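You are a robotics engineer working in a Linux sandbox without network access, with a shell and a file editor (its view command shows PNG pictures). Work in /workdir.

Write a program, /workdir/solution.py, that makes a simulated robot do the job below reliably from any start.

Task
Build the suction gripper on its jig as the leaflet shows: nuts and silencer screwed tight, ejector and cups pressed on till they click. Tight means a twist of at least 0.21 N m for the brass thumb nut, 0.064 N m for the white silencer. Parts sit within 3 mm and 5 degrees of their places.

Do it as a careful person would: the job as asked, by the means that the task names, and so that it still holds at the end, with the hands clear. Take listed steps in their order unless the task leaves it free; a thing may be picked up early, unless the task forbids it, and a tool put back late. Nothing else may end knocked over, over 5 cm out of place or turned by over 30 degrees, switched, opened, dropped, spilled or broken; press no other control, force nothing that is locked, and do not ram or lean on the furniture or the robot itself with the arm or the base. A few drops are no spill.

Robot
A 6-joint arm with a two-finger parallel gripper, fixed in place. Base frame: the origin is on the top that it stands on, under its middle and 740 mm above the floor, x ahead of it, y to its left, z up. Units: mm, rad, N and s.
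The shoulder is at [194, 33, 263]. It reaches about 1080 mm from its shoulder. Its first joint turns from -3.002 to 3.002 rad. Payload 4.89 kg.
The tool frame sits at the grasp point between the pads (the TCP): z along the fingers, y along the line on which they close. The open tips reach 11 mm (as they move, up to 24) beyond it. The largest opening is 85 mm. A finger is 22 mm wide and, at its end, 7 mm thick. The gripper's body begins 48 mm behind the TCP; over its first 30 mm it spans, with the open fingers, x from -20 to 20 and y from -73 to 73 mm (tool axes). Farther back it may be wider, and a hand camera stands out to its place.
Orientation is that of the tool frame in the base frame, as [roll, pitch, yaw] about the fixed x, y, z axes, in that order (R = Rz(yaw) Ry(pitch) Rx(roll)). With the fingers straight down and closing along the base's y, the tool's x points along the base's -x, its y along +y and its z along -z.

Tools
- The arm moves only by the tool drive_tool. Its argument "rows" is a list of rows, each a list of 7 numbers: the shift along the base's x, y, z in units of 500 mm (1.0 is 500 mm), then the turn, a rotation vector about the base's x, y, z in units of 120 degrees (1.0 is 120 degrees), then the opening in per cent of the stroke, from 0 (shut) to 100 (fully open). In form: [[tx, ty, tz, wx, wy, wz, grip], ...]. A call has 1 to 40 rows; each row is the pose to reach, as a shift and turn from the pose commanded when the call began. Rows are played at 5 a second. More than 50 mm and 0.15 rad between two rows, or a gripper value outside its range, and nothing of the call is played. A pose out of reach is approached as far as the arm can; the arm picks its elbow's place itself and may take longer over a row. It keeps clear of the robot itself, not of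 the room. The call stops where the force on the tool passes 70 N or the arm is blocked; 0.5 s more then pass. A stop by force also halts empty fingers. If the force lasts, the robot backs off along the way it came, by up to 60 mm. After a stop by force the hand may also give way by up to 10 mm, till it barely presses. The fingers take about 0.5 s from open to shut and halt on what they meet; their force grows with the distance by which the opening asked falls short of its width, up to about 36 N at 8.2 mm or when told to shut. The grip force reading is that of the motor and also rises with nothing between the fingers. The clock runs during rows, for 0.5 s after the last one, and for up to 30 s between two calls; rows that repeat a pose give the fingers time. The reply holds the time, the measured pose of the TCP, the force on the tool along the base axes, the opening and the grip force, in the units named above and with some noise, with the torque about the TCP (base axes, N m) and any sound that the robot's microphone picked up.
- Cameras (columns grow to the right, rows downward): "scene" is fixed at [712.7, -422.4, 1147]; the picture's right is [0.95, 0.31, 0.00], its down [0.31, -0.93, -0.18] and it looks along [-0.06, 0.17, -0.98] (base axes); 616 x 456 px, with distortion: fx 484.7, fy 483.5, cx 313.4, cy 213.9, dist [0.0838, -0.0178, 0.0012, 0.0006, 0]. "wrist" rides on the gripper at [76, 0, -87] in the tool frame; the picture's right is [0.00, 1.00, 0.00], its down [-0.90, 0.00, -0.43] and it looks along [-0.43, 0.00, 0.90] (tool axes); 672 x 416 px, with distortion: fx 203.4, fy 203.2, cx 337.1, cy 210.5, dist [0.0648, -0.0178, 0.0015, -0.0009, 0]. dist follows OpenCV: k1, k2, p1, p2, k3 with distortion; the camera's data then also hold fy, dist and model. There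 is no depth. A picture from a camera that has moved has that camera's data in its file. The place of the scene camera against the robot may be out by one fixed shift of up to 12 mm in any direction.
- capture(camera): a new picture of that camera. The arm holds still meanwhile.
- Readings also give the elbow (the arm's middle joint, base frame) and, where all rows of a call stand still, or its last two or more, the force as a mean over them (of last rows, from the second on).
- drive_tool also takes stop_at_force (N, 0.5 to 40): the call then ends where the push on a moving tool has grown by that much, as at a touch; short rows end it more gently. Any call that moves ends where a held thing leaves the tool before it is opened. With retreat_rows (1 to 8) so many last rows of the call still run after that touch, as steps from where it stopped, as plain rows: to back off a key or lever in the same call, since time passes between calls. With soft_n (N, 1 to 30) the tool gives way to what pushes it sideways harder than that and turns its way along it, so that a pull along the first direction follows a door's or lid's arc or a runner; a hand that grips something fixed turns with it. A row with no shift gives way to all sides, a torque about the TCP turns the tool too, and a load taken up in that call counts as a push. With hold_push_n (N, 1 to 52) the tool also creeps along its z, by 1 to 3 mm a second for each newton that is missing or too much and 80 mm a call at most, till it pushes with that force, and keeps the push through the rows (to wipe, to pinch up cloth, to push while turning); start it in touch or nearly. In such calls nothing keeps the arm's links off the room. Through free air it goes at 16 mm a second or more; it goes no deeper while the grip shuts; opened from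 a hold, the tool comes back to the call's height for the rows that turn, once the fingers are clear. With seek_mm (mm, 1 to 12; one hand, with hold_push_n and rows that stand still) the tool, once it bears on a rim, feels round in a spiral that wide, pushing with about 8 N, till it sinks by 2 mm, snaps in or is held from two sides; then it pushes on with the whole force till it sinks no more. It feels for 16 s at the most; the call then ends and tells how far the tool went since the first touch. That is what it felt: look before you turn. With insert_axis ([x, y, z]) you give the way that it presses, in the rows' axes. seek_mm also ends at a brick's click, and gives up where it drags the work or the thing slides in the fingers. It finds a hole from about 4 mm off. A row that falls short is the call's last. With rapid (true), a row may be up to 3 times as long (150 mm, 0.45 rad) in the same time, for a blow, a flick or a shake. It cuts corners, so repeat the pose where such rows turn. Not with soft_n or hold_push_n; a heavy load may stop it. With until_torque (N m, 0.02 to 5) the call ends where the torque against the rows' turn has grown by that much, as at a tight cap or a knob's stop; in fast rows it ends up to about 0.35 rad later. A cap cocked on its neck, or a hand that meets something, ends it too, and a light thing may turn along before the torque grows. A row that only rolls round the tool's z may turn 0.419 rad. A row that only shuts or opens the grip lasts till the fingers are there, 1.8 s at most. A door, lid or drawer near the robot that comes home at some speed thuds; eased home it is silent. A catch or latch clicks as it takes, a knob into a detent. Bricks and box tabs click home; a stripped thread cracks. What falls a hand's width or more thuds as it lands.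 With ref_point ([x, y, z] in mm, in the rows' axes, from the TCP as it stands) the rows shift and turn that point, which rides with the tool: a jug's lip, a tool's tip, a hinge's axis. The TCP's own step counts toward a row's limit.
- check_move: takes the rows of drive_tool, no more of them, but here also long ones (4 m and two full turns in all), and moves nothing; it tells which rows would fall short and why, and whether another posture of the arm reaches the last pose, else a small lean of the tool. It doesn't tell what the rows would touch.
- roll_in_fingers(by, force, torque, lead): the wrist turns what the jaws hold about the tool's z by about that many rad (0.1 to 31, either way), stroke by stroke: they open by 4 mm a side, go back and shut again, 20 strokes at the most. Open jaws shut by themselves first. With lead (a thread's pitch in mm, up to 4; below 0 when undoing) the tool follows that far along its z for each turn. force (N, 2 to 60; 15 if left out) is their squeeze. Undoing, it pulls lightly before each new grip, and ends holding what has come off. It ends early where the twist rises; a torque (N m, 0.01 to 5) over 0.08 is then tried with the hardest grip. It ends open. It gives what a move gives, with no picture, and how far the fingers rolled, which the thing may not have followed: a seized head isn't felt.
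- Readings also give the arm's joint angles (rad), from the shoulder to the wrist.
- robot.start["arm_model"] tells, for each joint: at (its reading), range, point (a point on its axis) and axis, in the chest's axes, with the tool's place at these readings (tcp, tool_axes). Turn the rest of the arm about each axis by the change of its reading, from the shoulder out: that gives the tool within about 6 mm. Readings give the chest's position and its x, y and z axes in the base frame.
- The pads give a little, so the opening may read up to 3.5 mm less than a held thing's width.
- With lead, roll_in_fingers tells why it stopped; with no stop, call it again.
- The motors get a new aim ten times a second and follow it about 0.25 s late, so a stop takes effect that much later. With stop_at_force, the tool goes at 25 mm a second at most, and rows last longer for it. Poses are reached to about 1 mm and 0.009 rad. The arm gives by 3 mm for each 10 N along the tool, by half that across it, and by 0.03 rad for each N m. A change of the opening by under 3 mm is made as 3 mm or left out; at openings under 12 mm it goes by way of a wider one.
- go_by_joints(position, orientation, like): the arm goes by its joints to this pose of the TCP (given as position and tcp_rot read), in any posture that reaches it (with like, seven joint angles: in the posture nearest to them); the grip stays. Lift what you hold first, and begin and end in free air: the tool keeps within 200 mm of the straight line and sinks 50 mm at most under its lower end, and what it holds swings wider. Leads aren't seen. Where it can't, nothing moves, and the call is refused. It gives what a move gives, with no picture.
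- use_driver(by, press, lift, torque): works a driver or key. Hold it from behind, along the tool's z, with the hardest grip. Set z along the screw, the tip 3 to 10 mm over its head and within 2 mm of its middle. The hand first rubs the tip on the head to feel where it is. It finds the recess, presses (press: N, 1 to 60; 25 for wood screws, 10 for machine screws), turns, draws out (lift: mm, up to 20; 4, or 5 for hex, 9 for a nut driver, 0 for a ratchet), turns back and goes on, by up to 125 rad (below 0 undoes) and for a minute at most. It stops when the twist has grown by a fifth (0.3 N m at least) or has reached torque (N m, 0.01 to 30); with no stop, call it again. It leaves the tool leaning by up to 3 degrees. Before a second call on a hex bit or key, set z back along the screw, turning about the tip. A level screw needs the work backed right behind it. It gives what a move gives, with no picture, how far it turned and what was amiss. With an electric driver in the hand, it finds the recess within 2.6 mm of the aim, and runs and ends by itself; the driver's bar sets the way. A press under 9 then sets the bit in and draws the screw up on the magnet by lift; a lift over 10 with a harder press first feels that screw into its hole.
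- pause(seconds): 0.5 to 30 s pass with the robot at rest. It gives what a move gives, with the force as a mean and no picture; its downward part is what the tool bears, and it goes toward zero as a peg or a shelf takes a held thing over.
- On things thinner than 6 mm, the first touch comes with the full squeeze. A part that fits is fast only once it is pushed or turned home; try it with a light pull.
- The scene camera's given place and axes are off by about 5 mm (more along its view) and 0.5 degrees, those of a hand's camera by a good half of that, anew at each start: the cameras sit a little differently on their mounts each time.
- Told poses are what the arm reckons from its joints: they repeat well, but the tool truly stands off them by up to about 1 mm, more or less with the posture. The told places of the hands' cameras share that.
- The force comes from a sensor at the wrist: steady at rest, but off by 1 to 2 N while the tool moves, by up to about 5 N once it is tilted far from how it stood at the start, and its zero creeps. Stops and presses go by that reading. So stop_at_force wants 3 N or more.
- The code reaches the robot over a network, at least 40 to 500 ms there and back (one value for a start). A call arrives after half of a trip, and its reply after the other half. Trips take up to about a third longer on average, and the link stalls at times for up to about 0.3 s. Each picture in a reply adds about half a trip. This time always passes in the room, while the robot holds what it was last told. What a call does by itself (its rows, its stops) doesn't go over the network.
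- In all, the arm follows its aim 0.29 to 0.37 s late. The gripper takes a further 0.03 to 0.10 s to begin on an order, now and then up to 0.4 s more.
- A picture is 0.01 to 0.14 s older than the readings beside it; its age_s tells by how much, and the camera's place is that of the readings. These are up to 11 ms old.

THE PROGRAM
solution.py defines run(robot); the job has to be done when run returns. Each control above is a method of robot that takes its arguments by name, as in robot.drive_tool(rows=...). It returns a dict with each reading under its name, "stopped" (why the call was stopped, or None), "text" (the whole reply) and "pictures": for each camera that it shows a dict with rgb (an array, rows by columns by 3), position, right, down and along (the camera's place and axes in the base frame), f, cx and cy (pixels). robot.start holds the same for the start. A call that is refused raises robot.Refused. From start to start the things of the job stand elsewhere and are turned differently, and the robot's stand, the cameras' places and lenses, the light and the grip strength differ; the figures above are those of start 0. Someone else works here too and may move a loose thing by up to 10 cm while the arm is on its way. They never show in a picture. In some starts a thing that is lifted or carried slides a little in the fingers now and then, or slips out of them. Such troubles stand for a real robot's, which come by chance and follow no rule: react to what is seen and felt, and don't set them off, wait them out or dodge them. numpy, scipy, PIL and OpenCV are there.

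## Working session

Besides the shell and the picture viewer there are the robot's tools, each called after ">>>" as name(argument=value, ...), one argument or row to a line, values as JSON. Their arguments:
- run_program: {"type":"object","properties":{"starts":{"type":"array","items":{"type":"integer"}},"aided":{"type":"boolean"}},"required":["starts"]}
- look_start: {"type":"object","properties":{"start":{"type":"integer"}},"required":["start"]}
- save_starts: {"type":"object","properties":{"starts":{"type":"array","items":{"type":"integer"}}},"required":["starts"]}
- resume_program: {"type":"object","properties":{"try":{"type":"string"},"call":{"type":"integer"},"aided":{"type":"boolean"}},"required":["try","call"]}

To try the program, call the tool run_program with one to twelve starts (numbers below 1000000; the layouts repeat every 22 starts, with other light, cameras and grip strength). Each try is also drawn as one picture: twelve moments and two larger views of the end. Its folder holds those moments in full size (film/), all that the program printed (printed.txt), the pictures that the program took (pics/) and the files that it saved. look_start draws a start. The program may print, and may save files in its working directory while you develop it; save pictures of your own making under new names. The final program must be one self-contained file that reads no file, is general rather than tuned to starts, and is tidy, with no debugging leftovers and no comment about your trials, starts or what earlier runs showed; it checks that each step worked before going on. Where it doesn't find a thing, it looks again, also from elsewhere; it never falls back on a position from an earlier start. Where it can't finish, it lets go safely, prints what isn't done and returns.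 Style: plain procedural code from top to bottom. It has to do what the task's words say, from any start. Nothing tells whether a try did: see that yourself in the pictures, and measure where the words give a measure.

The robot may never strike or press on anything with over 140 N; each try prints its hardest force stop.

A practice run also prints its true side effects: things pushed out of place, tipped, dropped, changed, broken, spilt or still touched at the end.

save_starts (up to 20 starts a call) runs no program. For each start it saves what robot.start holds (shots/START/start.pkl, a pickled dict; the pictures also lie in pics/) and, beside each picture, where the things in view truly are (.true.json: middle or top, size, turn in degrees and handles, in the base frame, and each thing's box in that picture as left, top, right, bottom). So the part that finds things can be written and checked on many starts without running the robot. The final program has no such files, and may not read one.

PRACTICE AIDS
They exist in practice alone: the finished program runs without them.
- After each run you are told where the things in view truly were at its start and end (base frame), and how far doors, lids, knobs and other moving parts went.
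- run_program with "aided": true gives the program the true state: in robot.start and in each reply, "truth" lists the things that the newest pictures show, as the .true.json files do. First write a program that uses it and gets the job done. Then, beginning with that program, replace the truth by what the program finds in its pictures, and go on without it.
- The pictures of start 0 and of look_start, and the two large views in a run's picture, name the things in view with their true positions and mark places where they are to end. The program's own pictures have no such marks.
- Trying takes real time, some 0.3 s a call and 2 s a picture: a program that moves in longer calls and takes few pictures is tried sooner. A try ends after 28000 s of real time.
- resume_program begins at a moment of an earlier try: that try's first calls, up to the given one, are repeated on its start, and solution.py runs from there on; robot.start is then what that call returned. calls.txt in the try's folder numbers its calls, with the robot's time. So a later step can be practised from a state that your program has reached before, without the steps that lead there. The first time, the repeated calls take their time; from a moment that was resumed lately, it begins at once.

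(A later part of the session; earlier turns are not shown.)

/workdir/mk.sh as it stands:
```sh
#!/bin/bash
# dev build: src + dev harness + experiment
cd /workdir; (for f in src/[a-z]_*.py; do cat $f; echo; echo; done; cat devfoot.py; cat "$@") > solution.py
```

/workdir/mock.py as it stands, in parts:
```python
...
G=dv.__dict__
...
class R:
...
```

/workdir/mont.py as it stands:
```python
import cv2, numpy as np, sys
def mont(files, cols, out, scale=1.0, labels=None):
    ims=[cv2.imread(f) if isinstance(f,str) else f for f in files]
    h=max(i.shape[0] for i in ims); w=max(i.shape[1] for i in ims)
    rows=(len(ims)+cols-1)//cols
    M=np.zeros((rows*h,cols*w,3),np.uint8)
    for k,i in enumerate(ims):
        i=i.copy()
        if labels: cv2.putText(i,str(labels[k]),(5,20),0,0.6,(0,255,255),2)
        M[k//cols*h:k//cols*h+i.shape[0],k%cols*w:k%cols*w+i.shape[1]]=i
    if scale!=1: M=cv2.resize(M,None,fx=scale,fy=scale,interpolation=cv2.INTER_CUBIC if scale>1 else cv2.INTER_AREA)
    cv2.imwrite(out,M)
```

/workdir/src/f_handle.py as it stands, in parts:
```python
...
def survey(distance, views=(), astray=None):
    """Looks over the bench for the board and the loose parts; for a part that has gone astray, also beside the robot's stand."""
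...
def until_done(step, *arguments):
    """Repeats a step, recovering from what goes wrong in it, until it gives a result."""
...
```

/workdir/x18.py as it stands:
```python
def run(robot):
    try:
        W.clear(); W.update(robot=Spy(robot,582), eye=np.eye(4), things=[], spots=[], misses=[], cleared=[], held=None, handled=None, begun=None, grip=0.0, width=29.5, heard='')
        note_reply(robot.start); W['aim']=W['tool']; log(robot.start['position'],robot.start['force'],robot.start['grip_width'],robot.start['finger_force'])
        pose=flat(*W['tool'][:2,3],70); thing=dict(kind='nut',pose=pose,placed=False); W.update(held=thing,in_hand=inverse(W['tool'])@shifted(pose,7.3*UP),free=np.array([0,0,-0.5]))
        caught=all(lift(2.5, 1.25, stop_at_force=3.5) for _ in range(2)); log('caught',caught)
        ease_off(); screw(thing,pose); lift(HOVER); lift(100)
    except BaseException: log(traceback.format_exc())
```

```bash
cd /workdir; sed -n 330,640p src/f_handle.py
```

```text
        W['leaflet_home'] = home
        until_done(carry_leaflet, shifted(home, by * along))
    return by >= 40


# ---------------------------------------------------------------- fitting the parts

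FITS = {  # the height above its place at which a part meets the rim, and how far it then sinks freely
    'spine': (10, 10), 'rail': (23, 23), 'nut': (9.2, 1.6), 'ejector': (10, 9),
    'silencer': (8, 3), 'sleeve': (31.5, 31.5), 'cup': (9, 8)}
PRESSED = ('ejector', 'cup')
THREADS = {'nut': (1.25, 7.5, 0.4), 'silencer': (0.9, 2.7, 0.15)}  # pitch, length, and a torque well above what counts as tight


def feel_in(kind, seat):
    """Taps the held part around its place, the likeliest spot first, until it sinks in. The seat is the tool's.

    The first tap is made beside the place, to feel how high the rim is.
    """
    rim, sink = FITS[kind]
    span = np.arange(-4.5, 4.6, 0.25)
    spots = np.stack(np.meshgrid(span, span), -1)
    odds = (1 + (spots ** 2).sum(-1) / 1.8) ** -2
    move(shifted(seat, 6 * seat[:3, 1] + (rim + 8) * UP), stop_at_force=6) or lift(-12, 1.5, stop_at_force=3.5)
    if W['tool'][2, 3] - seat[2, 3] > rim + 6:
        raise Trouble(f'the {kind} meets something above its place')
    level = W['tool'][2, 3] if W['tool'][2, 3] - seat[2, 3] > rim - 3 else seat[2, 3] + rim
    if kind == 'nut':  # it sinks so little that a rim felt too low would hide it
        level = max(level, seat[2, 3] + rim - 0.5)
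    for tap in range(26):
        if tap and kind in THREADS and all(lift(2.5, 1.25, stop_at_force=3.5) for _ in range(2)):
            return  # the thread has caught and holds it down
        spot = spots.reshape(-1, 2)[np.argmax(cv2.GaussianBlur(odds, (0, 0), 1.9))]
        out, above = shifted(W['aim'], (level + 2.5 - W['aim'][2, 3]) * UP), shifted(seat, np.r_[spot, level + 2.5 - seat[2, 3]])
        down = straight(above, shifted(above, -(sink + 5) * UP), 1.5)
        drive(straight(W['aim'], out, 4.0) + [out, above, above] + down, stop_at_force=3.5)
        if 1.5 < level - W['tool'][2, 3] < sink - 1:
            lift(down[-1][2, 3] - W['aim'][2, 3], 2.0, stop_at_force=10)
        elif kind == 'cup' and level - W['tool'][2, 3] < 1.5 and tap % 8 == 0:
            drive([W['aim']] * 3, hold_push_n=10, seek_mm=3.5)
            W['aim'] = W['tool']
        sunk, off = level - W['tool'][2, 3], np.linalg.norm(spots - W['tool'][:2, 3] + seat[:2, 3], axis=-1)
        if sunk > max(0.6 * sink, sink - 2.2):
            return
        odds *= (1 - 0.85 * np.exp(-(off / 0.6) ** 4)) * np.where((sunk > 3) & (off > 2.2), 0.1, 1)
    raise Trouble(f'the {kind} does not go in')


def press(kind, clicks):
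    """Pushes down, giving way to the sides, until one more click has been heard."""
    lift(-16, 1.2, stop_at_force=28)
    for _ in range(9):
        force = W['reply']['force'] - W['free']
        if W['heard'].count('snap') == clicks and force[2] < 40:
            move(shifted(W['aim'], 0.2 * force * (1, 1, 0) - 2 * UP))
    ease_off()
    if W['heard'].count('snap') == clicks:
        raise Trouble(f'the {kind} did not click')


def unlatched():
    """Whether one of the parts that have clicked home has been heard to come loose again."""
    return W['heard'].count('snap') - W['heard'].count('pop') < sum(t['placed'] and t['kind'] in PRESSED for t in W['things'])


def press_again(thing):
    """Pushes a part that may have come unlatched home again, with the finger tips on its top."""
    opening = 36 if thing['kind'] == 'ejector' else 0
    top = apply(thing['pose'], (0, 0, 2 * SHAPES[thing['kind']]['half'][2] + tip_reach(opening) + 15))
    tools = [frame(top, tool_axes(yaw_of(thing['pose']) + side * np.pi / 2)) for side in BOTH]
    travel(shifted(min(tools, key=wrist_cost), HOVER * UP), opening)
    lift(-HOVER)
    lift(-30, 1.5, stop_at_force=28)
    lift(HOVER)
    return True


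def roll(by, **options):
    reply = note_reply(W['robot'].roll_in_fingers(by=by, **options))
    W['aim'], W['grip'] = W['tool'], W['opening']
    return abs(reply.get('fingers rolled', 0)), 'rose to the torque' in (reply['stopped'] or '')


def screw(thing, pose):
    """Turns the held part in until the twist has twice risen to its torque. One that jams early is taken off again.

    The first turn is made without letting go, so that the thread has caught before the fingers open.
    """
    (pitch, length, torque), stops = THREADS[thing['kind']], 0
    depth = max(0.0, length + pose[2, 3] - (W['tool'] @ W['in_hand'])[2, 3] - 1)
    steps = int(np.clip((JOINT_HIGH[5] - W['reply']['joint angles'][-1]) / 0.14, 1, 9))
    drive([W['aim'] @ flat(0, 0, 0, 0.14 * (k + 1)) for k in range(steps)], hold_push_n=4, until_torque=torque)
    thing['pose'], W['held'] = W['tool'] @ W['in_hand'], None
    for _ in range(7):
        rolled, tight = roll(25, lead=pitch, torque=torque)
        depth, stops = depth + rolled * pitch / (2 * np.pi), stops + tight
        if stops == 2 or depth > length + 6:
            break
    if stops == 2 and depth > 0.6 * length:
        return depth
    for _ in range(3 * (stops == 2)):
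        roll(-20, lead=-pitch, torque=2 * torque)
        if holding():
            W.update(held=thing, grip=0)
            break
    raise Trouble(f"the {thing['kind']} does not screw in")


def bring_in(base, goal):
    """Brings the held part to its goal on the base, or on the jig, and sinks it in. Gives the pose that it is to have."""
    thing, kind = W['held'], W['held']['kind']
    pose = best_seat(kind, goal, thing, W['in_hand'], W['width'])
    travel(shifted(pose @ inverse(W['in_hand']), (FITS[kind][0] + 30) * UP))
    view = look()
    measure_in_hand(view)
    if not well_held(kind, W['width']) or tilt_of(W['tool'] @ W['in_hand']) > 0.3:
        raise Trouble(f'the {kind} has slid in the fingers')
    if base:
        others = scenery(base) + [(SHAPES[kind], W['tool'] @ W['in_hand'])]
        seen, share = fit(SHAPES[base['kind']], base['pose'], [view], (2, 2, 0.02, 0.0005, 0.0005, 0.02), others, (3,) + FINE)
        if share > 0.3:
            pose, base['pose'] = seen @ inverse(base['pose']) @ pose, seen
    feel_in(kind, pose @ inverse(W['in_hand']))
    return pose


def make_fast(pose, clicks):
    """Presses, screws or just leaves the held part where it has sunk in, and sees that it stays there."""
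    thing, kind = W['held'], W['held']['kind']
    if kind in PRESSED:
        press(kind, clicks)
    ease_off()
    if kind in THREADS:
        screw(thing, pose)
    else:
        let_go()
    lift(HOVER)
    view, others = look(), scenery(thing)
    seen, _ = fit(SHAPES[kind], pose, [view], (2, 2, 0.02, 0.0005, 0.0005, 0.02), others, FINE)
    if colour_at(kind, seen, view, others) < 0.08 and colour_at(kind, pose, look_at(pose[:3, 3], 190, [view]), others) < 0.08:
        raise Trouble(f'the {kind} is not in its place')
    W['handled'] = None
    thing.update(pose=seen, placed=True)
    return thing


def left_at(kind, goal):
    """A part that the hand has lost right over its goal, sunk in or still on the rim, or None."""
    form, views = SHAPES[kind], look_around(apply(goal, SHAPES[kind]['middle']), 190, 2)
    others = fixtures() + [(SHAPES[t['kind']], t['pose']) for t in W['things'] if t['placed']]
    for view in views:
        view['sight'] = clear_sight(view, others, goal[2, 3] + form['half'][2])
    fits = [fit(form, shifted(goal, rise * UP), views, (1, 1, 2, 0.002, 0.002, 0.01), others, FINE) for rise in np.arange(0, FITS[kind][0] + 2, 3)]
    thing = dict(max((rated(kind, *found, views) for found in fits), key=lambda t: t['score']), high=True)
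    if thing['score'] < 0.2 or thing['share'] < 0.4:
        scan(views, flat(*goal[:2, 3]), (70, 70), kind)
        return None
    W['things'] = [t for t in W['things'] if t['placed'] or not overlap(t, thing)] + [thing]
    return thing


# ---------------------------------------------------------------- the job

def recover(trouble):
    """Gets the hand free and empty after a step that failed, looks for a part that was lost, and makes room if that was lacking."""
    if not holding():
        W['held'] = None
    if W['held'] is None:
        forget(W['handled'])
        set_grip(max(W['grip'], W['opening'], W['width'] + 6))
    place = W['tool'][:3, 3] * (1, 1, 0)
    if gap(apply(W['tool'], hand_points(W['opening'])), room(), enough=20.0) < 20 or W['tool'][2, 3] < 70 or on_jig(place, 0):
        lift(HOVER, 10)
    if W['held'] is not None:
        set_aside()
    elif W['handled'] is not None:
        scan(look_around(place, 280, 3), flat(*place[:2]), (220, 220), W['handled']['kind'])
        W['handled'] = None
    if isinstance(trouble, NoRoom) and 'leaflet' in W and 'leaflet_home' not in W and W['spots']:
        make_room()


def until_done(step, *arguments):
    """Repeats a step, recovering from what goes wrong in it, until it gives a result."""
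    trouble, failures = None, 0
    for _ in range(60):
        try:
            if trouble is not None:
                recover(trouble)
            trouble = None
            result = step(*arguments)
            if result:
                return result
        except (Trouble, ValueError, W['robot'].Refused) as failure:
            trouble, failures = failure, failures + (7 if isinstance(failure, Missing) else 1)
            print(f'Trying again: {trouble}.')
            if failures > 20:
                break
    raise Trouble(str(trouble or 'a step makes no headway'))


def in_the_way(thing):
    return thing['score'] > 0.25 and on_jig(middle_of(thing), 5)


def awkward(thing):
    """Whether the part lies on the jig, or can be moved now from where the growing gripper might bar the hand or the arm."""
    return in_the_way(thing) or best_grip(thing, final=thing['kind'] in ROUND, later=True) is None and grip_to_move(thing) is not None


def lay_out(badly_placed):
    """Stands one badly placed part in the open. True once there is none left that is worth another try."""
    for thing in sorted(loose(), key=lambda t: -t['score']):
        if thing['score'] > 0.2 and sum(np.linalg.norm(middle_of(thing) - place) < 20 for place in W['cleared']) < 3 and badly_placed(thing):
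            W['cleared'].append(middle_of(thing))
            thing = inspect(thing)
            if thing and badly_placed(thing):
                move_aside(thing)
            return False
    return True


def mount(kind, base, offset):
    """Fits a part of this kind and gives it back. Gives nothing where a part first had to be set elsewhere."""
    goal, (rim, sink) = (base['pose'] if base else W['jig']) @ offset, FITS[kind]
    thing = left_at(kind, goal) if W['begun'] is offset else None
    sunk = thing is not None and thing['pose'][2, 3] < goal[2, 3] + rim - sink + 3
    if sunk and kind not in PRESSED and kind not in THREADS:
        thing.update(pose=shifted(thing['pose'], (goal[2, 3] - thing['pose'][2, 3]) * UP), placed=True)
        return thing
    if thing is None:
        if not lay_out(in_the_way):
            return None
        width, height, depth = GRIPS[kind]
        best_seat(kind, goal, None, inverse(frame((height + tip_reach(width) - depth) * UP, tool_axes(0))), width)
        thing = locate(kind)
    grip, clicks = best_grip(thing, final=True), W['heard'].count('snap')
    if grip is None:
        return move_aside(thing)
    if sunk:
        grasp(thing, *grip)
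        return make_fast(shifted(thing['pose'], (goal[2, 3] - thing['pose'][2, 3]) * UP), clicks)
    pick(thing, *grip)
    W['begun'] = offset
    return make_fast(bring_in(base, goal), clicks)


def latch_all():
    """Presses on the parts that had clicked home, one after the other, until any that came loose has clicked again."""
    for thing in W['things']:
        if thing['placed'] and thing['kind'] in PRESSED and unlatched():
            until_done(press_again, thing)


def look_over():
    """Looks at the finished gripper and strikes out the outer parts that are plainly not in their places."""
    views = look_around(apply(W['jig'], (0, 0, 80)), 300, 2)
    for thing in W['things']:
        if thing['placed'] and thing['kind'] not in LONG:
            for view in views:
                view['sight'] = clear_sight(view, scenery(thing), middle_of(thing)[2])
            colour, seen, _ = colour_match(thing['kind'], thing['pose'], views)
            thing['placed'] = seen < 0.3 or colour > 0.05


def build():
    survey(330, until_done(find_bench))
    if leaflet_in_way() and make_room():
        survey(330)
    until_done(lay_out, awkward)
    spine = until_done(mount, 'spine', None, flat(0, 0, 40))
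    rails = [until_done(mount, 'rail', spine, flat(95 * side, 0, 16, np.pi / 2)) for side in BOTH]
    for side in BOTH:
        until_done(mount, 'nut', spine, flat(95 * side, 0, 30))
    ejector = until_done(mount, 'ejector', spine, flat(0, 0, 16))
    until_done(mount, 'silencer', ejector, flat(0, 0, 18))
    latch_all()
    for (kind, height), rail, end in product((('sleeve', 14), ('cup', 36)), rails, BOTH):
        until_done(mount, kind, rail, flat(80 * end, 0, height))
    latch_all()
    look_over()


def tidy_up():
    if W['held'] is not None:
        recover(None)
    if 'leaflet_home' in W:
        until_done(carry_leaflet, W['leaflet_home'])
    travel(raised(W['aim'], 330), 85)


def run(robot):
    W.clear()
    W.update(robot=robot, eye=np.eye(4), things=[], spots=[], misses=[], cleared=[], held=None, handled=None, begun=None,
             grip=85.0, width=0.0, heard='')
    note_reply(robot.start)
    W.update(aim=W['tool'], mount=inverse(W['tool']) @ make_view(robot.start['pictures']['wrist'])['told'])
    for stage in (build, tidy_up):
        try:
            stage()
        except (Trouble, ValueError, robot.Refused) as trouble:
            print(f'Giving up: {trouble}.')
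    missing = {kind: count - sum(t['placed'] for t in W['things'] if t['kind'] == kind) for kind, count in COUNTS.items()}
    undone = [f'{count} x {kind} not fitted' for kind, count in missing.items() if count]
    if unlatched():
        undone.append('a pressed part has come loose')
    print(f"Not done: {', '.join(undone)}." if undone else 'The gripper is built.')
```

```bash
cd /workdir; cat mock.py; cat devfoot.py
```

```text
from dv import *
import dv, os
G=dv.__dict__
JIGS={0:(600,-110),1:(500,-360),2:(650,-10),3:(500,-260),4:(550,-310),5:(550,-60),6:(537.4,99,45),7:(600,-160),8:(500,-260),9:(500,-360),10:(600,-60),11:(500,-360),12:(450,-310),13:(650,-110),14:(500,-360),15:(360.6,417.2,45),16:(450,-310),17:(550,-160),18:(550,-60),19:(608.1,169.7,45),20:(537.7,28,45),21:(600,40)}
rng=np.random.default_rng(int(os.environ.get("SEED",0)))
class R:
    Refused=ZeroDivisionError
    def __init__(s,n):
        s.start=pickle.load(open(f'/workdir/shots/{n}/start.pkl','rb')); s.T=frame(s.start['position'],Rotation.from_euler('xyz',s.start['tcp_rot']).as_matrix()); s.aim=s.T
        s.m=inverse(s.T)@make_view(s.start['pictures']['wrist'])['told']
        j=JIGS[n]; s.jig=flat(j[0],j[1],0,np.radians(j[2]) if len(j)>2 else 0); s.board=s.jig@flat(305,-40.5); s.leaf=true_leaflet(n)
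        if s.leaf is None: s.leaf=s.jig@flat(20,200)
        W.clear(); W.update(jig=s.jig,board=s.board); s.things=true_things(n); s.held=None; s.w=85.; s.calls=0; s.pics=0; s.rows=0; s.ev=[]; s.F=0; s.hit=set(); s.leafheld=None
        if os.environ.get('FLIP'):
            for kind in os.environ['FLIP'].split(','):
                t=[t for t in s.things if t['kind']==kind][0]; t['pose']=resting(kind,middle_of(t),t['pose'][:3,:3]@turn((np.pi/(2 if kind in('rail','spine') else 1),0,0)))
    def reply(s,stopped=None,**k):
        s.calls+=1
        return dict(position=s.T[:3,3].round(1).tolist(),tcp_rot=Rotation.from_matrix(s.T[:3,:3]).as_euler('xyz').round(3).tolist(),text='',stopped=stopped,grip_width=s.w,finger_force=30. if s.held or s.leafheld is not None else 0.,force=[0,0,0],**{'joint angles':[0]*7},**k)
    def stop_height(s,p,force):
        k=s.held['kind']; sp=s.jig@flat(0,0,40)
        goals={'spine':[(0,0,0)],'rail':[(95*a,0,16) for a in BOTH],'nut':[(95*a,0,30) for a in BOTH],'ejector':[(0,0,16)],'silencer':[(0,0,34)],'sleeve':[(95*a,80*b,30) for a in BOTH for b in BOTH],'cup':[(95*a,80*b,52) for a in BOTH for b in BOTH]}[k]
        for g in apply(sp,goals):
            d=np.linalg.norm(g[:2]-p[:2,3])
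            if d<6 and p[2,3]>g[2]-3 and tilt_of(p)<.1: return g[2]+(FITS[k][0] if d>0.8 and p[2,3]>g[2]+FITS[k][0]-1.6 or d>2 else 0 if force>20 else FITS[k][0]-FITS[k][1])
        return resting(k,apply(p,SHAPES[k]['middle']),p[:3,:3])[2,3]
    def drive_tool(s,rows,stop_at_force=None,**kw):
        assert 1<=len(rows)<=40; base=s.aim; prev=base; stopped=None; k={}
        for r in rows:
            s.rows+=1
            T=frame(base[:3,3]+500*np.array(r[:3]),turn(np.radians(120)*np.array(r[3:6]))@base[:3,:3]); d=inverse(prev)@T
            assert np.linalg.norm(d[:3,3])<=50 and np.linalg.norm(turn_of(d[:3,:3]))<=.15,(d,len(rows)); prev=T
            q=joints_for(T)
            if q is None or (q<(-2.96,-.6,.035,-1.15,0,-3.05)).any() or (q>(2.96,1.95,2.86,4.76,2.96,3.05)).any(): s.hit.add('range')
            else:
                _,c,rad=arm_at(q)
                if gap(c,[(LEAFLET,s.leaf@LEAFLET_LEAN)],rad)<0: s.hit.add('arm-leaflet')
            if s.held:
                p=T@s.ih; h=s.stop_height(p,stop_at_force or 0) if T[2,3]<s.T[2,3]-.01 else -99
                if p[2,3]<h:
                    T=shifted(T,(h-p[2,3])*UP); stopped='force'
                    if (stop_at_force or 0)>20: k['heard']='snap'
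                s.held['pose']=T@s.ih
            if s.leafheld is not None:
                s.leaf=T@s.leafheld
                if s.leaf[2,3]<-.5: T=shifted(T,-s.leaf[2,3]*UP); s.leaf=T@s.leafheld; stopped='force'
            s.T=s.aim=T; want=r[6]*.85
            if s.leafheld is not None:
                if want>10: s.leafheld=None; s.w=want; s.ev.append('leaflet->%s'%(inverse(s.jig)@s.leaf)[:2,3].round())
            elif s.held:
                if want>s.w+3: s.release(); s.w=want
            elif want<s.w-8 and (want==0 or abs(want-31)<.01) and len(rows)==3:
                t=min(s.things,key=lambda t:np.linalg.norm(middle_of(t)-apply(T,(0,0,15))))
                if T[2,3]>200: s.leafheld=inverse(T)@s.leaf; s.w=3.; continue
                s.held=t; s.ih=squared(t['kind'],inverse(T)@t['pose']); s.w=np.ptp(apply(s.ih,SHAPES[t['kind']]['points'])[:,1])-1 if t['kind'] in ROUND or abs(s.ih[1,2])<.5 else 2*GRIPS[t['kind']][1]
                if t['kind']=='cup': s.w=26
                s.note=f"{t['kind']}({np.linalg.norm(middle_of(t)[:2]-(60,0)):.0f} T{np.degrees(tilt_of(t['pose'])):.0f} L{np.degrees(angle_between(T[:3,2],-UP)):.0f}"
            else: s.w=want
            if T[2,3]<200 and gap(apply(T,hand_shape(round(s.w))['points']),[(JIG,s.jig),(LEAFLET,s.leaf@LEAFLET_LEAN)]+[(SHAPES[t['kind']],t['pose']) for t in s.things if t is not s.held])<-1: s.hit.add(f'hand@{s.calls}')
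            if stopped: break
        return s.reply(stopped,**k)
    def release(s):
        t=s.held; s.held=None; tl=tilt_of(t['pose'])
        if t['pose'][2,3]<35:
            s.ev.append(s.note+f"->T{np.degrees(tl):.0f} @{','.join('%.0f'%v for v in apply(inverse(s.jig),middle_of(t))[:2])})")
            if 0.5<tl<2.1 and t['kind'] in ROUND:
                a=t['pose'][:3,2]; t['pose']=resting(t['kind'],middle_of(t),turn(swing(UP,a)*(0.94 if t['kind']=='cup' else 0.8 if t['kind']=='nut' and tl<1.28 else np.pi/2)/tl))
        else: t['fixed']=True
    def roll_in_fingers(s,by,lead,torque):
        if s.held: t=s.held; t['pose']=shifted(t['pose'],(FITS[t['kind']][1]-FITS[t['kind']][0])*UP); s.T=s.aim=shifted(s.T,(FITS[t['kind']][1]-FITS[t['kind']][0])*UP); s.release(); s.w+=10
        return s.reply('the twist at the wrist rose to the torque asked for',**{'fingers rolled':19.})
    def check_move(s,rows):
        assert 1<=len(rows)<=40; s.checks=getattr(s,'checks',0)+1; return {'text':'every row is in reach'}
    def capture(s,camera):
        s.pics+=1; a=s.T@s.m
        return {'pictures':{camera:dict(s.start['pictures'][camera],**(dict(position=a[:3,3],right=a[:3,0],down=a[:3,1],along=a[:3,2]) if camera=='wrist' else {}))}}
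def near(kind,pose):
    c=[t for t in rb.things if t['kind']==kind and np.linalg.norm(middle_of(t)-apply(pose,SHAPES[kind]['middle']))<9]; return c[0] if c else None
def m_fit(form,pose,views,freedom,others=(),spreads=0,axes=0):
    if form is BOARD: return rb.board,.7
    if form is LEAFLET: return rb.leaf@LEAFLET_LEAN,.7
    k=[k for k in SHAPES if SHAPES[k] is form][0]; t=near(k,pose)
    if not t: return pose,0.
    return shifted(pose,middle_of(t)-apply(pose,form['middle'])+np.r_[rng.normal(0,.4,2),0]),.7
def m_scan(views,centre,reach,astray=None):
    within=lambda t:(np.abs(apply(inverse(centre),middle_of(t))[:2])<reach).all()
    new=[dict(kind=t['kind'],pose=t['pose'],score=rng.uniform(.5,.7),placed=False,high=False) for t in rb.things if within(t) and not t.get('fixed') and t is not rb.held]
    W['things']=[t for t in W['things'] if t['placed'] or t is W['held'] or not within(t)]+new; return new
def m_layers(view):
    im=np.ones(view['image'].shape[:2],np.float32); P=project(view,apply(rb.jig,list(product((560,760),(230,430),(0,90)))))
    cv2.fillConvexPoly(im,cv2.convexHull(np.int32(P[P[:,0]>-90])),0); return {'bench':im}
G.update(left_at=lambda k,g:None,fit=m_fit,scan=m_scan,colour_at=lambda k,p,v,o:0.7*bool(near(k,p)),find_jig=lambda v:(rb.jig,1),search=lambda *a:(rb.jig,1),find_board=lambda v:(rb.board,1),find_leaflet=lambda v:(rb.leaf,1),calibrate=lambda v:True,note_bench_tone=lambda v:0,layers=m_layers)
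G['look_over']=lambda:None; G['colour_match']=lambda *a,**k:(0.7,1,np.zeros(3))
import os
if os.environ.get('OLD'): G['brink_cost']=lambda s:0
if __name__=='__main__':
  for n in map(int,sys.argv[1:]):
    rb=R(n); t=time.time(); G['print']=lambda *a:rb.ev.append('['+' '.join(map(str,a)).replace('Trying again: ','')+']'); run(rb)
    print(n,'%.0fs'%(time.time()-t),rb.calls,rb.checks,rb.pics,rb.rows,rb.hit or '',*rb.ev,flush=True)


# ================= dev harness
import pickle, time, traceback, os
np.set_printoptions(suppress=True, precision=2, linewidth=200)
def pp(T): return f"{T[:3,3].round(1)} y{np.degrees(yaw_of(T)):.1f} ax{T[:3,2].round(2)}"
_print=print; _log=[]
def log(*a):
    if not _log: _log.append(open('log.txt','w'))
    _print(*a,file=_log[0],flush=True)
def print(*a): log('!!',*a); _print(*a)
class Spy:
    def __init__(s, robot, n=0): s.r=robot; s.n=n; s.start=robot.start; s.Refused=robot.Refused; s.truth=robot.start.get('truth'); s.clock=0
    def __getattr__(s, name):
        def call(**kw):
            r=getattr(s.r,name)(**kw); s.n+=1; s.clock=r.get('clock',s.clock)
            if name=='capture':
                s.truth=r.get('truth')
                P=dict(r['pictures'][kw['camera']]); P['tcp']=W['tool'][:3,3]; P['R']=W['tool'][:3,:3]; P['w']=W['opening']; P['truth']=s.truth; P['camera']=kw['camera']
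                P['rgb']=cv2.imencode('.png',np.asarray(P['rgb'],np.uint8))[1]
                P['state']={k:v for k,v in W.items() if k in('jig','board','leaflet','eye','things','held','in_hand','tone','mount')}
                pickle.dump(P,open(f'v{s.n:04d}.pkl','wb'))
                log(f'      #{s.n} capture')
            elif name=='check_move':
                if 'every row' not in r['text']: log(f"      #{s.n} check {len(kw['rows'])}",r['text'][:150])
            elif 'position' in r:
                o={k:v for k,v in kw.items() if k!='rows'}
                extra=[l.replace('the force on the tool changed by as much as was asked','FORCE').split('; the commanded pose')[0][:300] for l in r['text'].split('\n') if l.split(':')[0] not in('clock','position','tcp_rot','force','torque','grip_width','finger_force','joint angles','elbow','chest position','chest axes','truth','mean force',"joints allow a turn about the tool's z of")]
                log(f"      #{s.n} {name[:5]} {len(kw.get('rows',[]))} {list(o.values()) or ''} t{r['clock']} p{r['position']} F{r['force']} w{r['grip_width']}/{r['finger_force']}",*extra)
            return r
        return call
def tell(kind,pose):
    m=apply(pose,SHAPES[kind]['middle']); c=[t for t in W['robot'].truth or [] if t['name'].endswith(kind) and np.linalg.norm(t['centre']-m)<40]
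    if not c: return ''
    t=min(c,key=lambda t:np.linalg.norm(t['centre']-m)); return f"err{(m-t['centre']).round(1)} T{t['tilt']}"
def desc(t): return f"{t['kind']}{middle_of(t).round().astype(int)} T{np.degrees(tilt_of(t['pose'])):.0f} {t['score']:.2f}={t['colour']:.2f}*{t['share']:.2f} {tell(t['kind'],t['pose'])}"
def wrap(name,before=None,after=None):
    f=globals()[name]
    def g(*a,**k):
        b=before and before(*a,**k)
        if isinstance(b,str): log(b)
        r=f(*a,**k)
        if after: log(after(r,b,*a,**k))
        return r
    globals()[name]=g
def _ck(step,*a):
    if step.__name__ in('mount','lay_out'):
        S={k:v for k,v in W.items() if k!='robot'}; S['_n']=W['robot'].n; pickle.dump(S,open(f"ck_{W['robot'].n}.pkl",'wb'))
    return f"== {step.__name__} {a[0] if a and isinstance(a[0],str) else ''} call {W['robot'].n} t{W['robot'].clock} real {time.time()-_t0:.0f}"
_t0=time.time()
wrap('until_done',_ck)
wrap('scan',lambda *a:list(W['things']),lambda r,b,*a:'  scan: '+' | '.join(desc(t) for t in W['things'] if not any(t is x for x in b)))
wrap('calibrate',None,lambda r,b,v:f"  calibrate {r} {pp(W['jig'])} eye {W['eye'][:3,3]} {turn_of(W['eye'][:3,:3])*100}")
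wrap('fit_leaflet',lambda v:W['leaflet'],lambda r,b,v:f"  leaflet {r} {pp(b)} -> {pp(W['leaflet'])}")
wrap('grasp',lambda t,tool,w,o:f"  pick {desc(t)} tool {pp(tool)} open {o:.0f}",lambda r,b,t,*a:f"  picked w{W['opening']} in_hand {pp(W['in_hand'])}")
wrap('measure_in_hand',lambda v:W['in_hand'],lambda r,b,v:f"  in_hand moved {(W['in_hand'][:3,3]-b[:3,3]).round(1)} {np.degrees(turn_of(W['in_hand'][:3,:3]@b[:3,:3].T)).round(1)} {tell(W['held']['kind'],W['tool']@W['in_hand'])}")
wrap('feel_in',lambda k,seat:(W['robot'].n,log('  feel',k,pp(seat))),lambda r,b,k,seat:f"  in after {W['robot'].n-b[0]} calls at {(W['tool'][:3,3]-seat[:3,3]).round(1)}")
wrap('screw',None,lambda r,b,*a:f"  screwed {r:.1f}")
wrap('left_at',None,lambda r,b,k,g:f"  left_at {k} {r and desc(r)} {r and (inverse(g)@r['pose'])[:3,3]}")
wrap('colour_at',None,lambda r,b,k,p,*a:f"  colour {k} {r:.2f} {pp(p)} {tell(k,p)}")
wrap('let_go',lambda:f"  let go {W['held']['kind']} {pp(W['tool']@W['in_hand'])} tool ax {W['tool'][:3,2]}")
_run=run
def run(robot):
    try: _run(Spy(robot))
    except BaseException: log(traceback.format_exc()); raise
    log('real',time.time()-_t0)
def restore(robot, ck):
    S=pickle.loads(ck); n=S.pop('_n'); W.clear(); W.update(S); [W.setdefault(k,v) for k,v in dict(misses=[],cleared=[],handled=None,begun=None).items()]; [t.setdefault('high',False) for t in W['things']]; W['robot']=Spy(robot,n); note_reply(robot.start)

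_cm=colour_match; _lo=look_over
def look_over():
    def cm(kind,pose,views,*a):
        r=_cm(kind,pose,views,*a); log(f'  over {kind} {r[0]:.2f} seen {r[1]:.2f}'); return r
    globals()['colour_match']=cm
    try: _lo()
    finally: globals()['colour_match']=_cm
wrap('best_drag',None,lambda r,b,t:f"  drag {desc(t)} "+(f"{pp(r[0])} by {(r[1]-r[0])[:3,3].round()}" if r else 'None'))
```

```bash
cd /workdir; cat dv.py | head -20; cat > m_d8.py <<'P'
from mock import *
import mock
for n in map(int,sys.argv[1:]):
    rb=mock.rb=R(n); t=time.time(); G['print']=lambda *a:rb.ev.append('['+' '.join(map(str,a)).replace('Trying again: ','')+']')
    def b():
        survey(330, until_done(find_bench)); c=rb.calls; p=rb.pics
        for d in (330,240):
            survey(d,astray='silencer'); rb.ev.append(f'{d}: {rb.calls-c} calls {rb.pics-p} pics'); c=rb.calls; p=rb.pics
    G['build']=b
    run(rb)
    sys.stdout.write(f"{n} {time.time()-t:.0f}s {rb.hit or ''} {rb.ev[:-1]}\n"); sys.stdout.flush()
P
(nohup python3 m_d8.py 21 0 1 2 6 12 15 19 20 9 5 17 > a.txt 2>&1 &); ./mk.sh x18.py; sleep 45; cat a.txt
```

```text
import pickle, json, glob, sys, time
from mont import mont
for _f in sorted(glob.glob('/workdir/src/[a-y]_*.py')): exec(compile(open(_f).read(),_f,'exec'),globals())
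W['eye']=np.eye(4)
np.set_printoptions(suppress=True,precision=2,linewidth=170)
def pk(f):
    P=pickle.load(open(f,'rb')); return make_view(P,frame(P['tcp'],P['R']),P['w'])
def overlay(view,items,others=(),zoom=3,box=None,pad=15):
    E=[seen_edges(f,p,view,others)[1] for f,p in items]; A=np.concatenate(E+[np.zeros((0,2))])
    if box is None:
        if len(A)==0: return np.zeros((50,50,3),np.uint8)
        box=np.r_[np.maximum(A.min(0)-pad,0),A.max(0)+pad].astype(int)
    im=view['image'][box[1]:box[3],box[0]:box[2],::-1].clip(0,255).astype(np.uint8)
    if zoom>20: zoom=zoom/max(im.shape[:2])
    im=cv2.resize(im,None,fx=zoom,fy=zoom,interpolation=cv2.INTER_CUBIC)
    for k,e in enumerate(E):
      for u in e: cv2.circle(im,tuple(np.round(((u-box[:2]+.5)*zoom-.5)*8).astype(int)),6,[(0,255,0),(255,0,255),(0,255,255)][k%3],-1,cv2.LINE_AA,3)
    return im
def pp(T): return f"{T[:3,3].round(2)} yaw {np.degrees(yaw_of(T)):.2f} ax {T[:3,2].round(3)}"
def pks(f):
21 5s  ['330: 18 calls 9 pics', '240: 22 calls 11 pics']
0 10s  ['330: 21 calls 10 pics', '240: 25 calls 12 pics']
```

>>> resume_program(
  try="052_start205",
  call=582,
)

```text
start 205: the program ran to its end; ended at 1069 s after 9 calls; force stops 0; side effects: none; picture: runs/053_start205/film.png
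truly, at the start (base frame, mm): gripper spine middle [366.0, -319.0, 20.0], turned -7.0 degrees; black cup rail middle [406.0, -109.0, 23.0], turned -161.0 degrees; yellow buffer sleeve middle [814.0, -347.0, 11.0], turned -67.0 degrees; yellow buffer sleeve middle [878.0, -367.0, 11.0], turned 130.0 degrees; black cup rail middle [308.0, -128.0, 23.0], turned 8.0 degrees; yellow buffer sleeve middle [680.0, -354.0, 11.0], turned 92.0 degrees; yellow buffer sleeve middle [752.0, -254.0, 10.0], turned 105.0 degrees; brass thumb nut middle [626.0, -311.0, 8.0], turned 137.0 degrees; blue suction cup middle [764.0, -207.0, 24.0], turned 61.0 degrees; blue suction cup middle [823.0, -19.0, 17.0], turned -47.0 degrees; brass thumb nut middle [886.0, -155.0, 16.0], turned 145.0 degrees; blue suction cup middle [654.0, -116.0, 27.0], turned -113.0 degrees; blue suction cup middle [1008.0, -255.0, 25.0], turned 56.0 degrees; red vacuum ejector middle [204.0, -85.0, 13.0], turned 25.0 degrees; white silencer middle [1079.0, 4.0, 11.0], turned 58.0 degrees; leaflet middle [578.0, 152.0, 133.0], turned 5.0 degrees
truly, at the end (base frame, mm): gripper spine middle [600.0, -160.0, 60.0], turned 0.0 degrees; black cup rail middle [695.0, -161.0, 79.0], turned 180.0 degrees; yellow buffer sleeve middle [814.0, -347.0, 11.0], turned -67.0 degrees; yellow buffer sleeve middle [878.0, -367.0, 11.0], turned 130.0 degrees; black cup rail middle [505.0, -160.0, 79.0], turned -1.0 degrees; yellow buffer sleeve middle [680.0, -354.0, 11.0], turned 92.0 degrees; yellow buffer sleeve middle [720.0, 20.0, 11.0], turned -23.0 degrees; brass thumb nut middle [695.0, -161.0, 78.0], turned 119.0 degrees; blue suction cup middle [243.0, -223.0, 17.0], turned -150.0 degrees; blue suction cup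 middle [823.0, -19.0, 17.0], turned -47.0 degrees; brass thumb nut middle [505.0, -159.0, 78.0], turned 97.0 degrees; blue suction cup middle [929.0, 21.0, 17.0], turned -82.0 degrees; blue suction cup middle [868.0, 141.0, 17.0], turned 145.0 degrees; red vacuum ejector middle [204.0, -85.0, 13.0], turned 25.0 degrees; white silencer middle [900.0, -40.0, 17.0], turned 46.0 degrees; leaflet middle [577.0, 154.0, 133.0], turned 5.0 degrees
```

```bash
cd /workdir; cut -c1-260 runs/053_start205/log.txt; cat a.txt
```

```text
[503.8, -159.1, 106.4] [0.5, 0.6, 0.4] 27.7 28.5
      #583 drive 2 [3.5] t891.3 p[504.0, -159.6, 106.4] F[0.0, -0.5, -0.1] w27.7/28.7 stopped in row 2: FORCE
      #584 drive 2 [3.5] t892.5 p[504.0, -159.5, 106.4] F[0.1, 0.4, -0.1] w27.7/28.5 stopped in row 2: FORCE
caught True
      #585 drive 9 [4, 0.4] t895.0 p[504.7, -159.0, 106.0] F[1.2, 2.6, 4.8] w27.7/28.1
      #586 roll_ 0 [25, 1.25, 0.4] t957.4 p[504.8, -159.5, 102.7] F[0.3, 0.4, -0.1] w42.0/0.1 fingers rolled: 17.104 strokes: 6
      #587 roll_ 0 [25, 1.25, 0.4] t1019.2 p[504.5, -159.8, 98.7] F[0.2, 0.4, -0.9] w42.0/0.1 fingers rolled: 15.708 strokes: 6
      #588 roll_ 0 [25, 1.25, 0.4] t1054.5 p[504.8, -159.5, 97.9] F[0.3, 0.5, -0.8] w42.0/0.1 fingers rolled: 4.224 strokes: 4 stopped: the twist at the wrist rose to the torque asked for
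      #589 roll_ 0 [25, 1.25, 0.4] t1066.2 p[504.9, -159.6, 97.8] F[0.3, 0.2, -0.1] w42.0/0.0 fingers rolled: 0.0 strokes: 2 stopped: the twist at the wrist rose to the torque asked for
  screwed 7.4
      #590 drive 3  t1067.5 p[504.6, -159.6, 148.0] F[0.5, 1.0, -0.7] w42.0/0.0
      #591 drive 5  t1069.2 p[504.7, -159.2, 248.5] F[-0.1, 0.3, -1.1] w42.0/0.1
21 5s  ['330: 18 calls 9 pics', '240: 22 calls 11 pics']
0 10s  ['330: 21 calls 10 pics', '240: 25 calls 12 pics']
1 79s  ['330: 20 calls 10 pics', '240: 25 calls 11 pics']
2 5s  ['330: 19 calls 9 pics', '240: 22 calls 11 pics']
6 6s  ['330: 20 calls 10 pics', '240: 24 calls 12 pics']
12 122s  ['330: 20 calls 10 pics', '240: 27 calls 11 pics']
15 5s  ['330: 19 calls 9 pics', '240: 22 calls 11 pics']
19 5s  ['330: 20 calls 10 pics', '240: 25 calls 12 pics']
```

```bash
cd /workdir; ps aux | grep m_d8 | head -3; sleep 20; cat a.txt | tail -5; grep -n "def look_at" -A32 src/b_arm.py; grep -n "def travel" -B45 -A25 src/b_arm.py
```

```text
agent    17654  0.0  0.0   4320  2672 ?        S    21:33   0:00 grep m_d8
2 5s  ['330: 19 calls 9 pics', '240: 22 calls 11 pics']
6 6s  ['330: 20 calls 10 pics', '240: 24 calls 12 pics']
12 122s  ['330: 20 calls 10 pics', '240: 27 calls 11 pics']
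15 5s  ['330: 19 calls 9 pics', '240: 22 calls 11 pics']
19 5s  ['330: 20 calls 10 pics', '240: 25 calls 12 pics']
289:def look_at(point, distance, earlier=(), side=UP):
290-    """A picture of the point from about that far off, roughly from the given side but not as in the earlier views."""
291-    others, here, options = room(), joints_for(W['aim']), []
292-    for farther, lean, yaw in product((1, 1.35, 1.8), (0, -0.3, 0.3, -0.6, 0.6), np.arange(24) * np.pi / 12):
293-        axes = tool_axes(yaw, lean)
294-        sight = axes @ W['mount'][:3, 2]
295-        tool = frame(point - farther * distance * sight - axes @ W['mount'][:3, 3], axes)
296-        q = joints_for(tool)
297-        if in_range(q):
298-            alike = sum(max(0, 0.65 - angle_between(sight, point - camera(view)[:3, 3])) for view in earlier)
299-            effort = np.abs(q - here) @ (1, 1, 1, 0.5, 0.5, 0.3) if here is not None else 0
300-            askew = max(0, angle_between(-sight, side) - 0.7)
301-            options.append((effort + 3 * abs(lean) + 8 * (alike + 2 * askew + farther - 1), tool))
302-
303-    def hindrance(tool):
304-        eye, mark = (tool @ W['mount'])[:3, 3], np.r_[point[:2], max(point[2], 12)]
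305-        blind = any(hidden(form, apply(inverse(pose), [mark]), apply(inverse(pose), eye))[0]
306-                    for form, pose in others if gap(mark[None], [(form, pose)]) > 8)
307-        clear = arm_gap(tool, others) > 12 and gap(apply(tool, hand_points(85)), others) > 15
308-        return 6 * blind if clear and route(W['aim'], tool, 85) else np.inf
309-
310-    tool = cheapest(options, hindrance, lambda tool: within_reach(tool, 85))
311-    if tool is None:
312-        raise NoRoom('there is no place to look from')
313-    travel(tool, 85)
314-    return look()
223-    return pose
224-
225-
226-def route(start, goal, opening):
227-    """Rows that lead clear of everything known: up, across and down, as low as that can be done."""
228-    points, others, best, chosen = hand_points(opening), room(), 1.0, None
229-    if joints_for(start) is None or joints_for(goal) is None:
230-        return straight(start, goal) if np.linalg.norm(start[:3, 3] - goal[:3, 3]) < 30 else None
231-
232-    def space(pose):
233-        hand, reach = apply(pose, points), arm_gap(pose, others)
234-        return min(gap(hand, others, enough=12.0), hand[:, 2].min() - 38, 12.0 if reach == -1000 else reach + 4)
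235-
236-    ends = [(pose[:3, 3], 12 - space(pose)) for pose in (start, goal)]
237-    for radius, height in product((0, 400, 500), (0, 100, 130, 160, 200, 260, 330, 400)):
238-        a, b = raised(start, height, radius), raised(goal, height, radius)
239-        rows, least = straight(start, a) + swept(a, b) + straight(b, goal), 12.0
240-        for pose in (p for one, two in zip([start] + rows, rows) for p in straight(one, two, 25.0)):
241-            excused = max(0, *(lack - 0.15 * np.linalg.norm(pose[:3, 3] - end) for end, lack in ends))
242-            least = min(least, space(pose) + excused)
243-            if least <= best + 1:
244-                break
245-        else:
246-            if start is W['aim'] and falls_short(rows, opening):
247-                chosen = chosen or rows
248-            else:
249-                best, chosen = least, rows
250-        if best >= 11:
251-            break
252-    return chosen
253-
254-
255-def within_reach(tool, opening):
256-    """Whether the robot is ready to come down to this pose from above. It judges by the fingers as they stand now."""
257-    if joints_for(W['aim']) is None:
258-        return True
259-    above = raised(tool, tool[2, 3] + 100)
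260-    if min(falls_short(swept(W['aim'], above)[::-2][::-1] + straight(above, tool, 50.0), opening), default=9) > 1:
261-        return True
262-    if W['held'] is not None or W['grip'] < opening + 3:
263-        return False
264-    set_grip(opening)
265-    return within_reach(tool, opening)
266-
267-
268:def travel(goal, opening=None):
269-    """Takes the tool to a pose in free air; empty fingers go to the given opening on the way."""
270-    rows = route(W['aim'], goal, max(W['opening'], opening or 0))
271-    if rows is None:
272-        raise NoRoom('there is no clear way for the arm')
273-    if opening is not None and W['held'] is None:
274-        W['grip'] = opening
275-    stopped = drive(rows)
276-    if stopped and np.linalg.norm(W['tool'][:3, 3] - goal[:3, 3]) > 4:
277-        raise (NoRoom if 'blocked' in stopped else Trouble)('the arm was stopped on its way: ' + stopped)
278-    if W['aim'] is not rows[-1]:
279-        move(goal)
280-
281-
282-def look():
283-    """A picture from the hand camera, once the arm is at rest. The force that it then reads counts as none."""
284-    drive([W['aim']])
285-    W['free'] = np.array(W['reply']['force'])
286-    return make_view(W['robot'].capture(camera='wrist')['pictures']['wrist'], W['tool'], W['opening'])
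287-
288-
289-def look_at(point, distance, earlier=(), side=UP):
290-    """A picture of the point from about that far off, roughly from the given side but not as in the earlier views."""
291-    others, here, options = room(), joints_for(W['aim']), []
292-    for farther, lean, yaw in product((1, 1.35, 1.8), (0, -0.3, 0.3, -0.6, 0.6), np.arange(24) * np.pi / 12):
293-        axes = tool_axes(yaw, lean)
```

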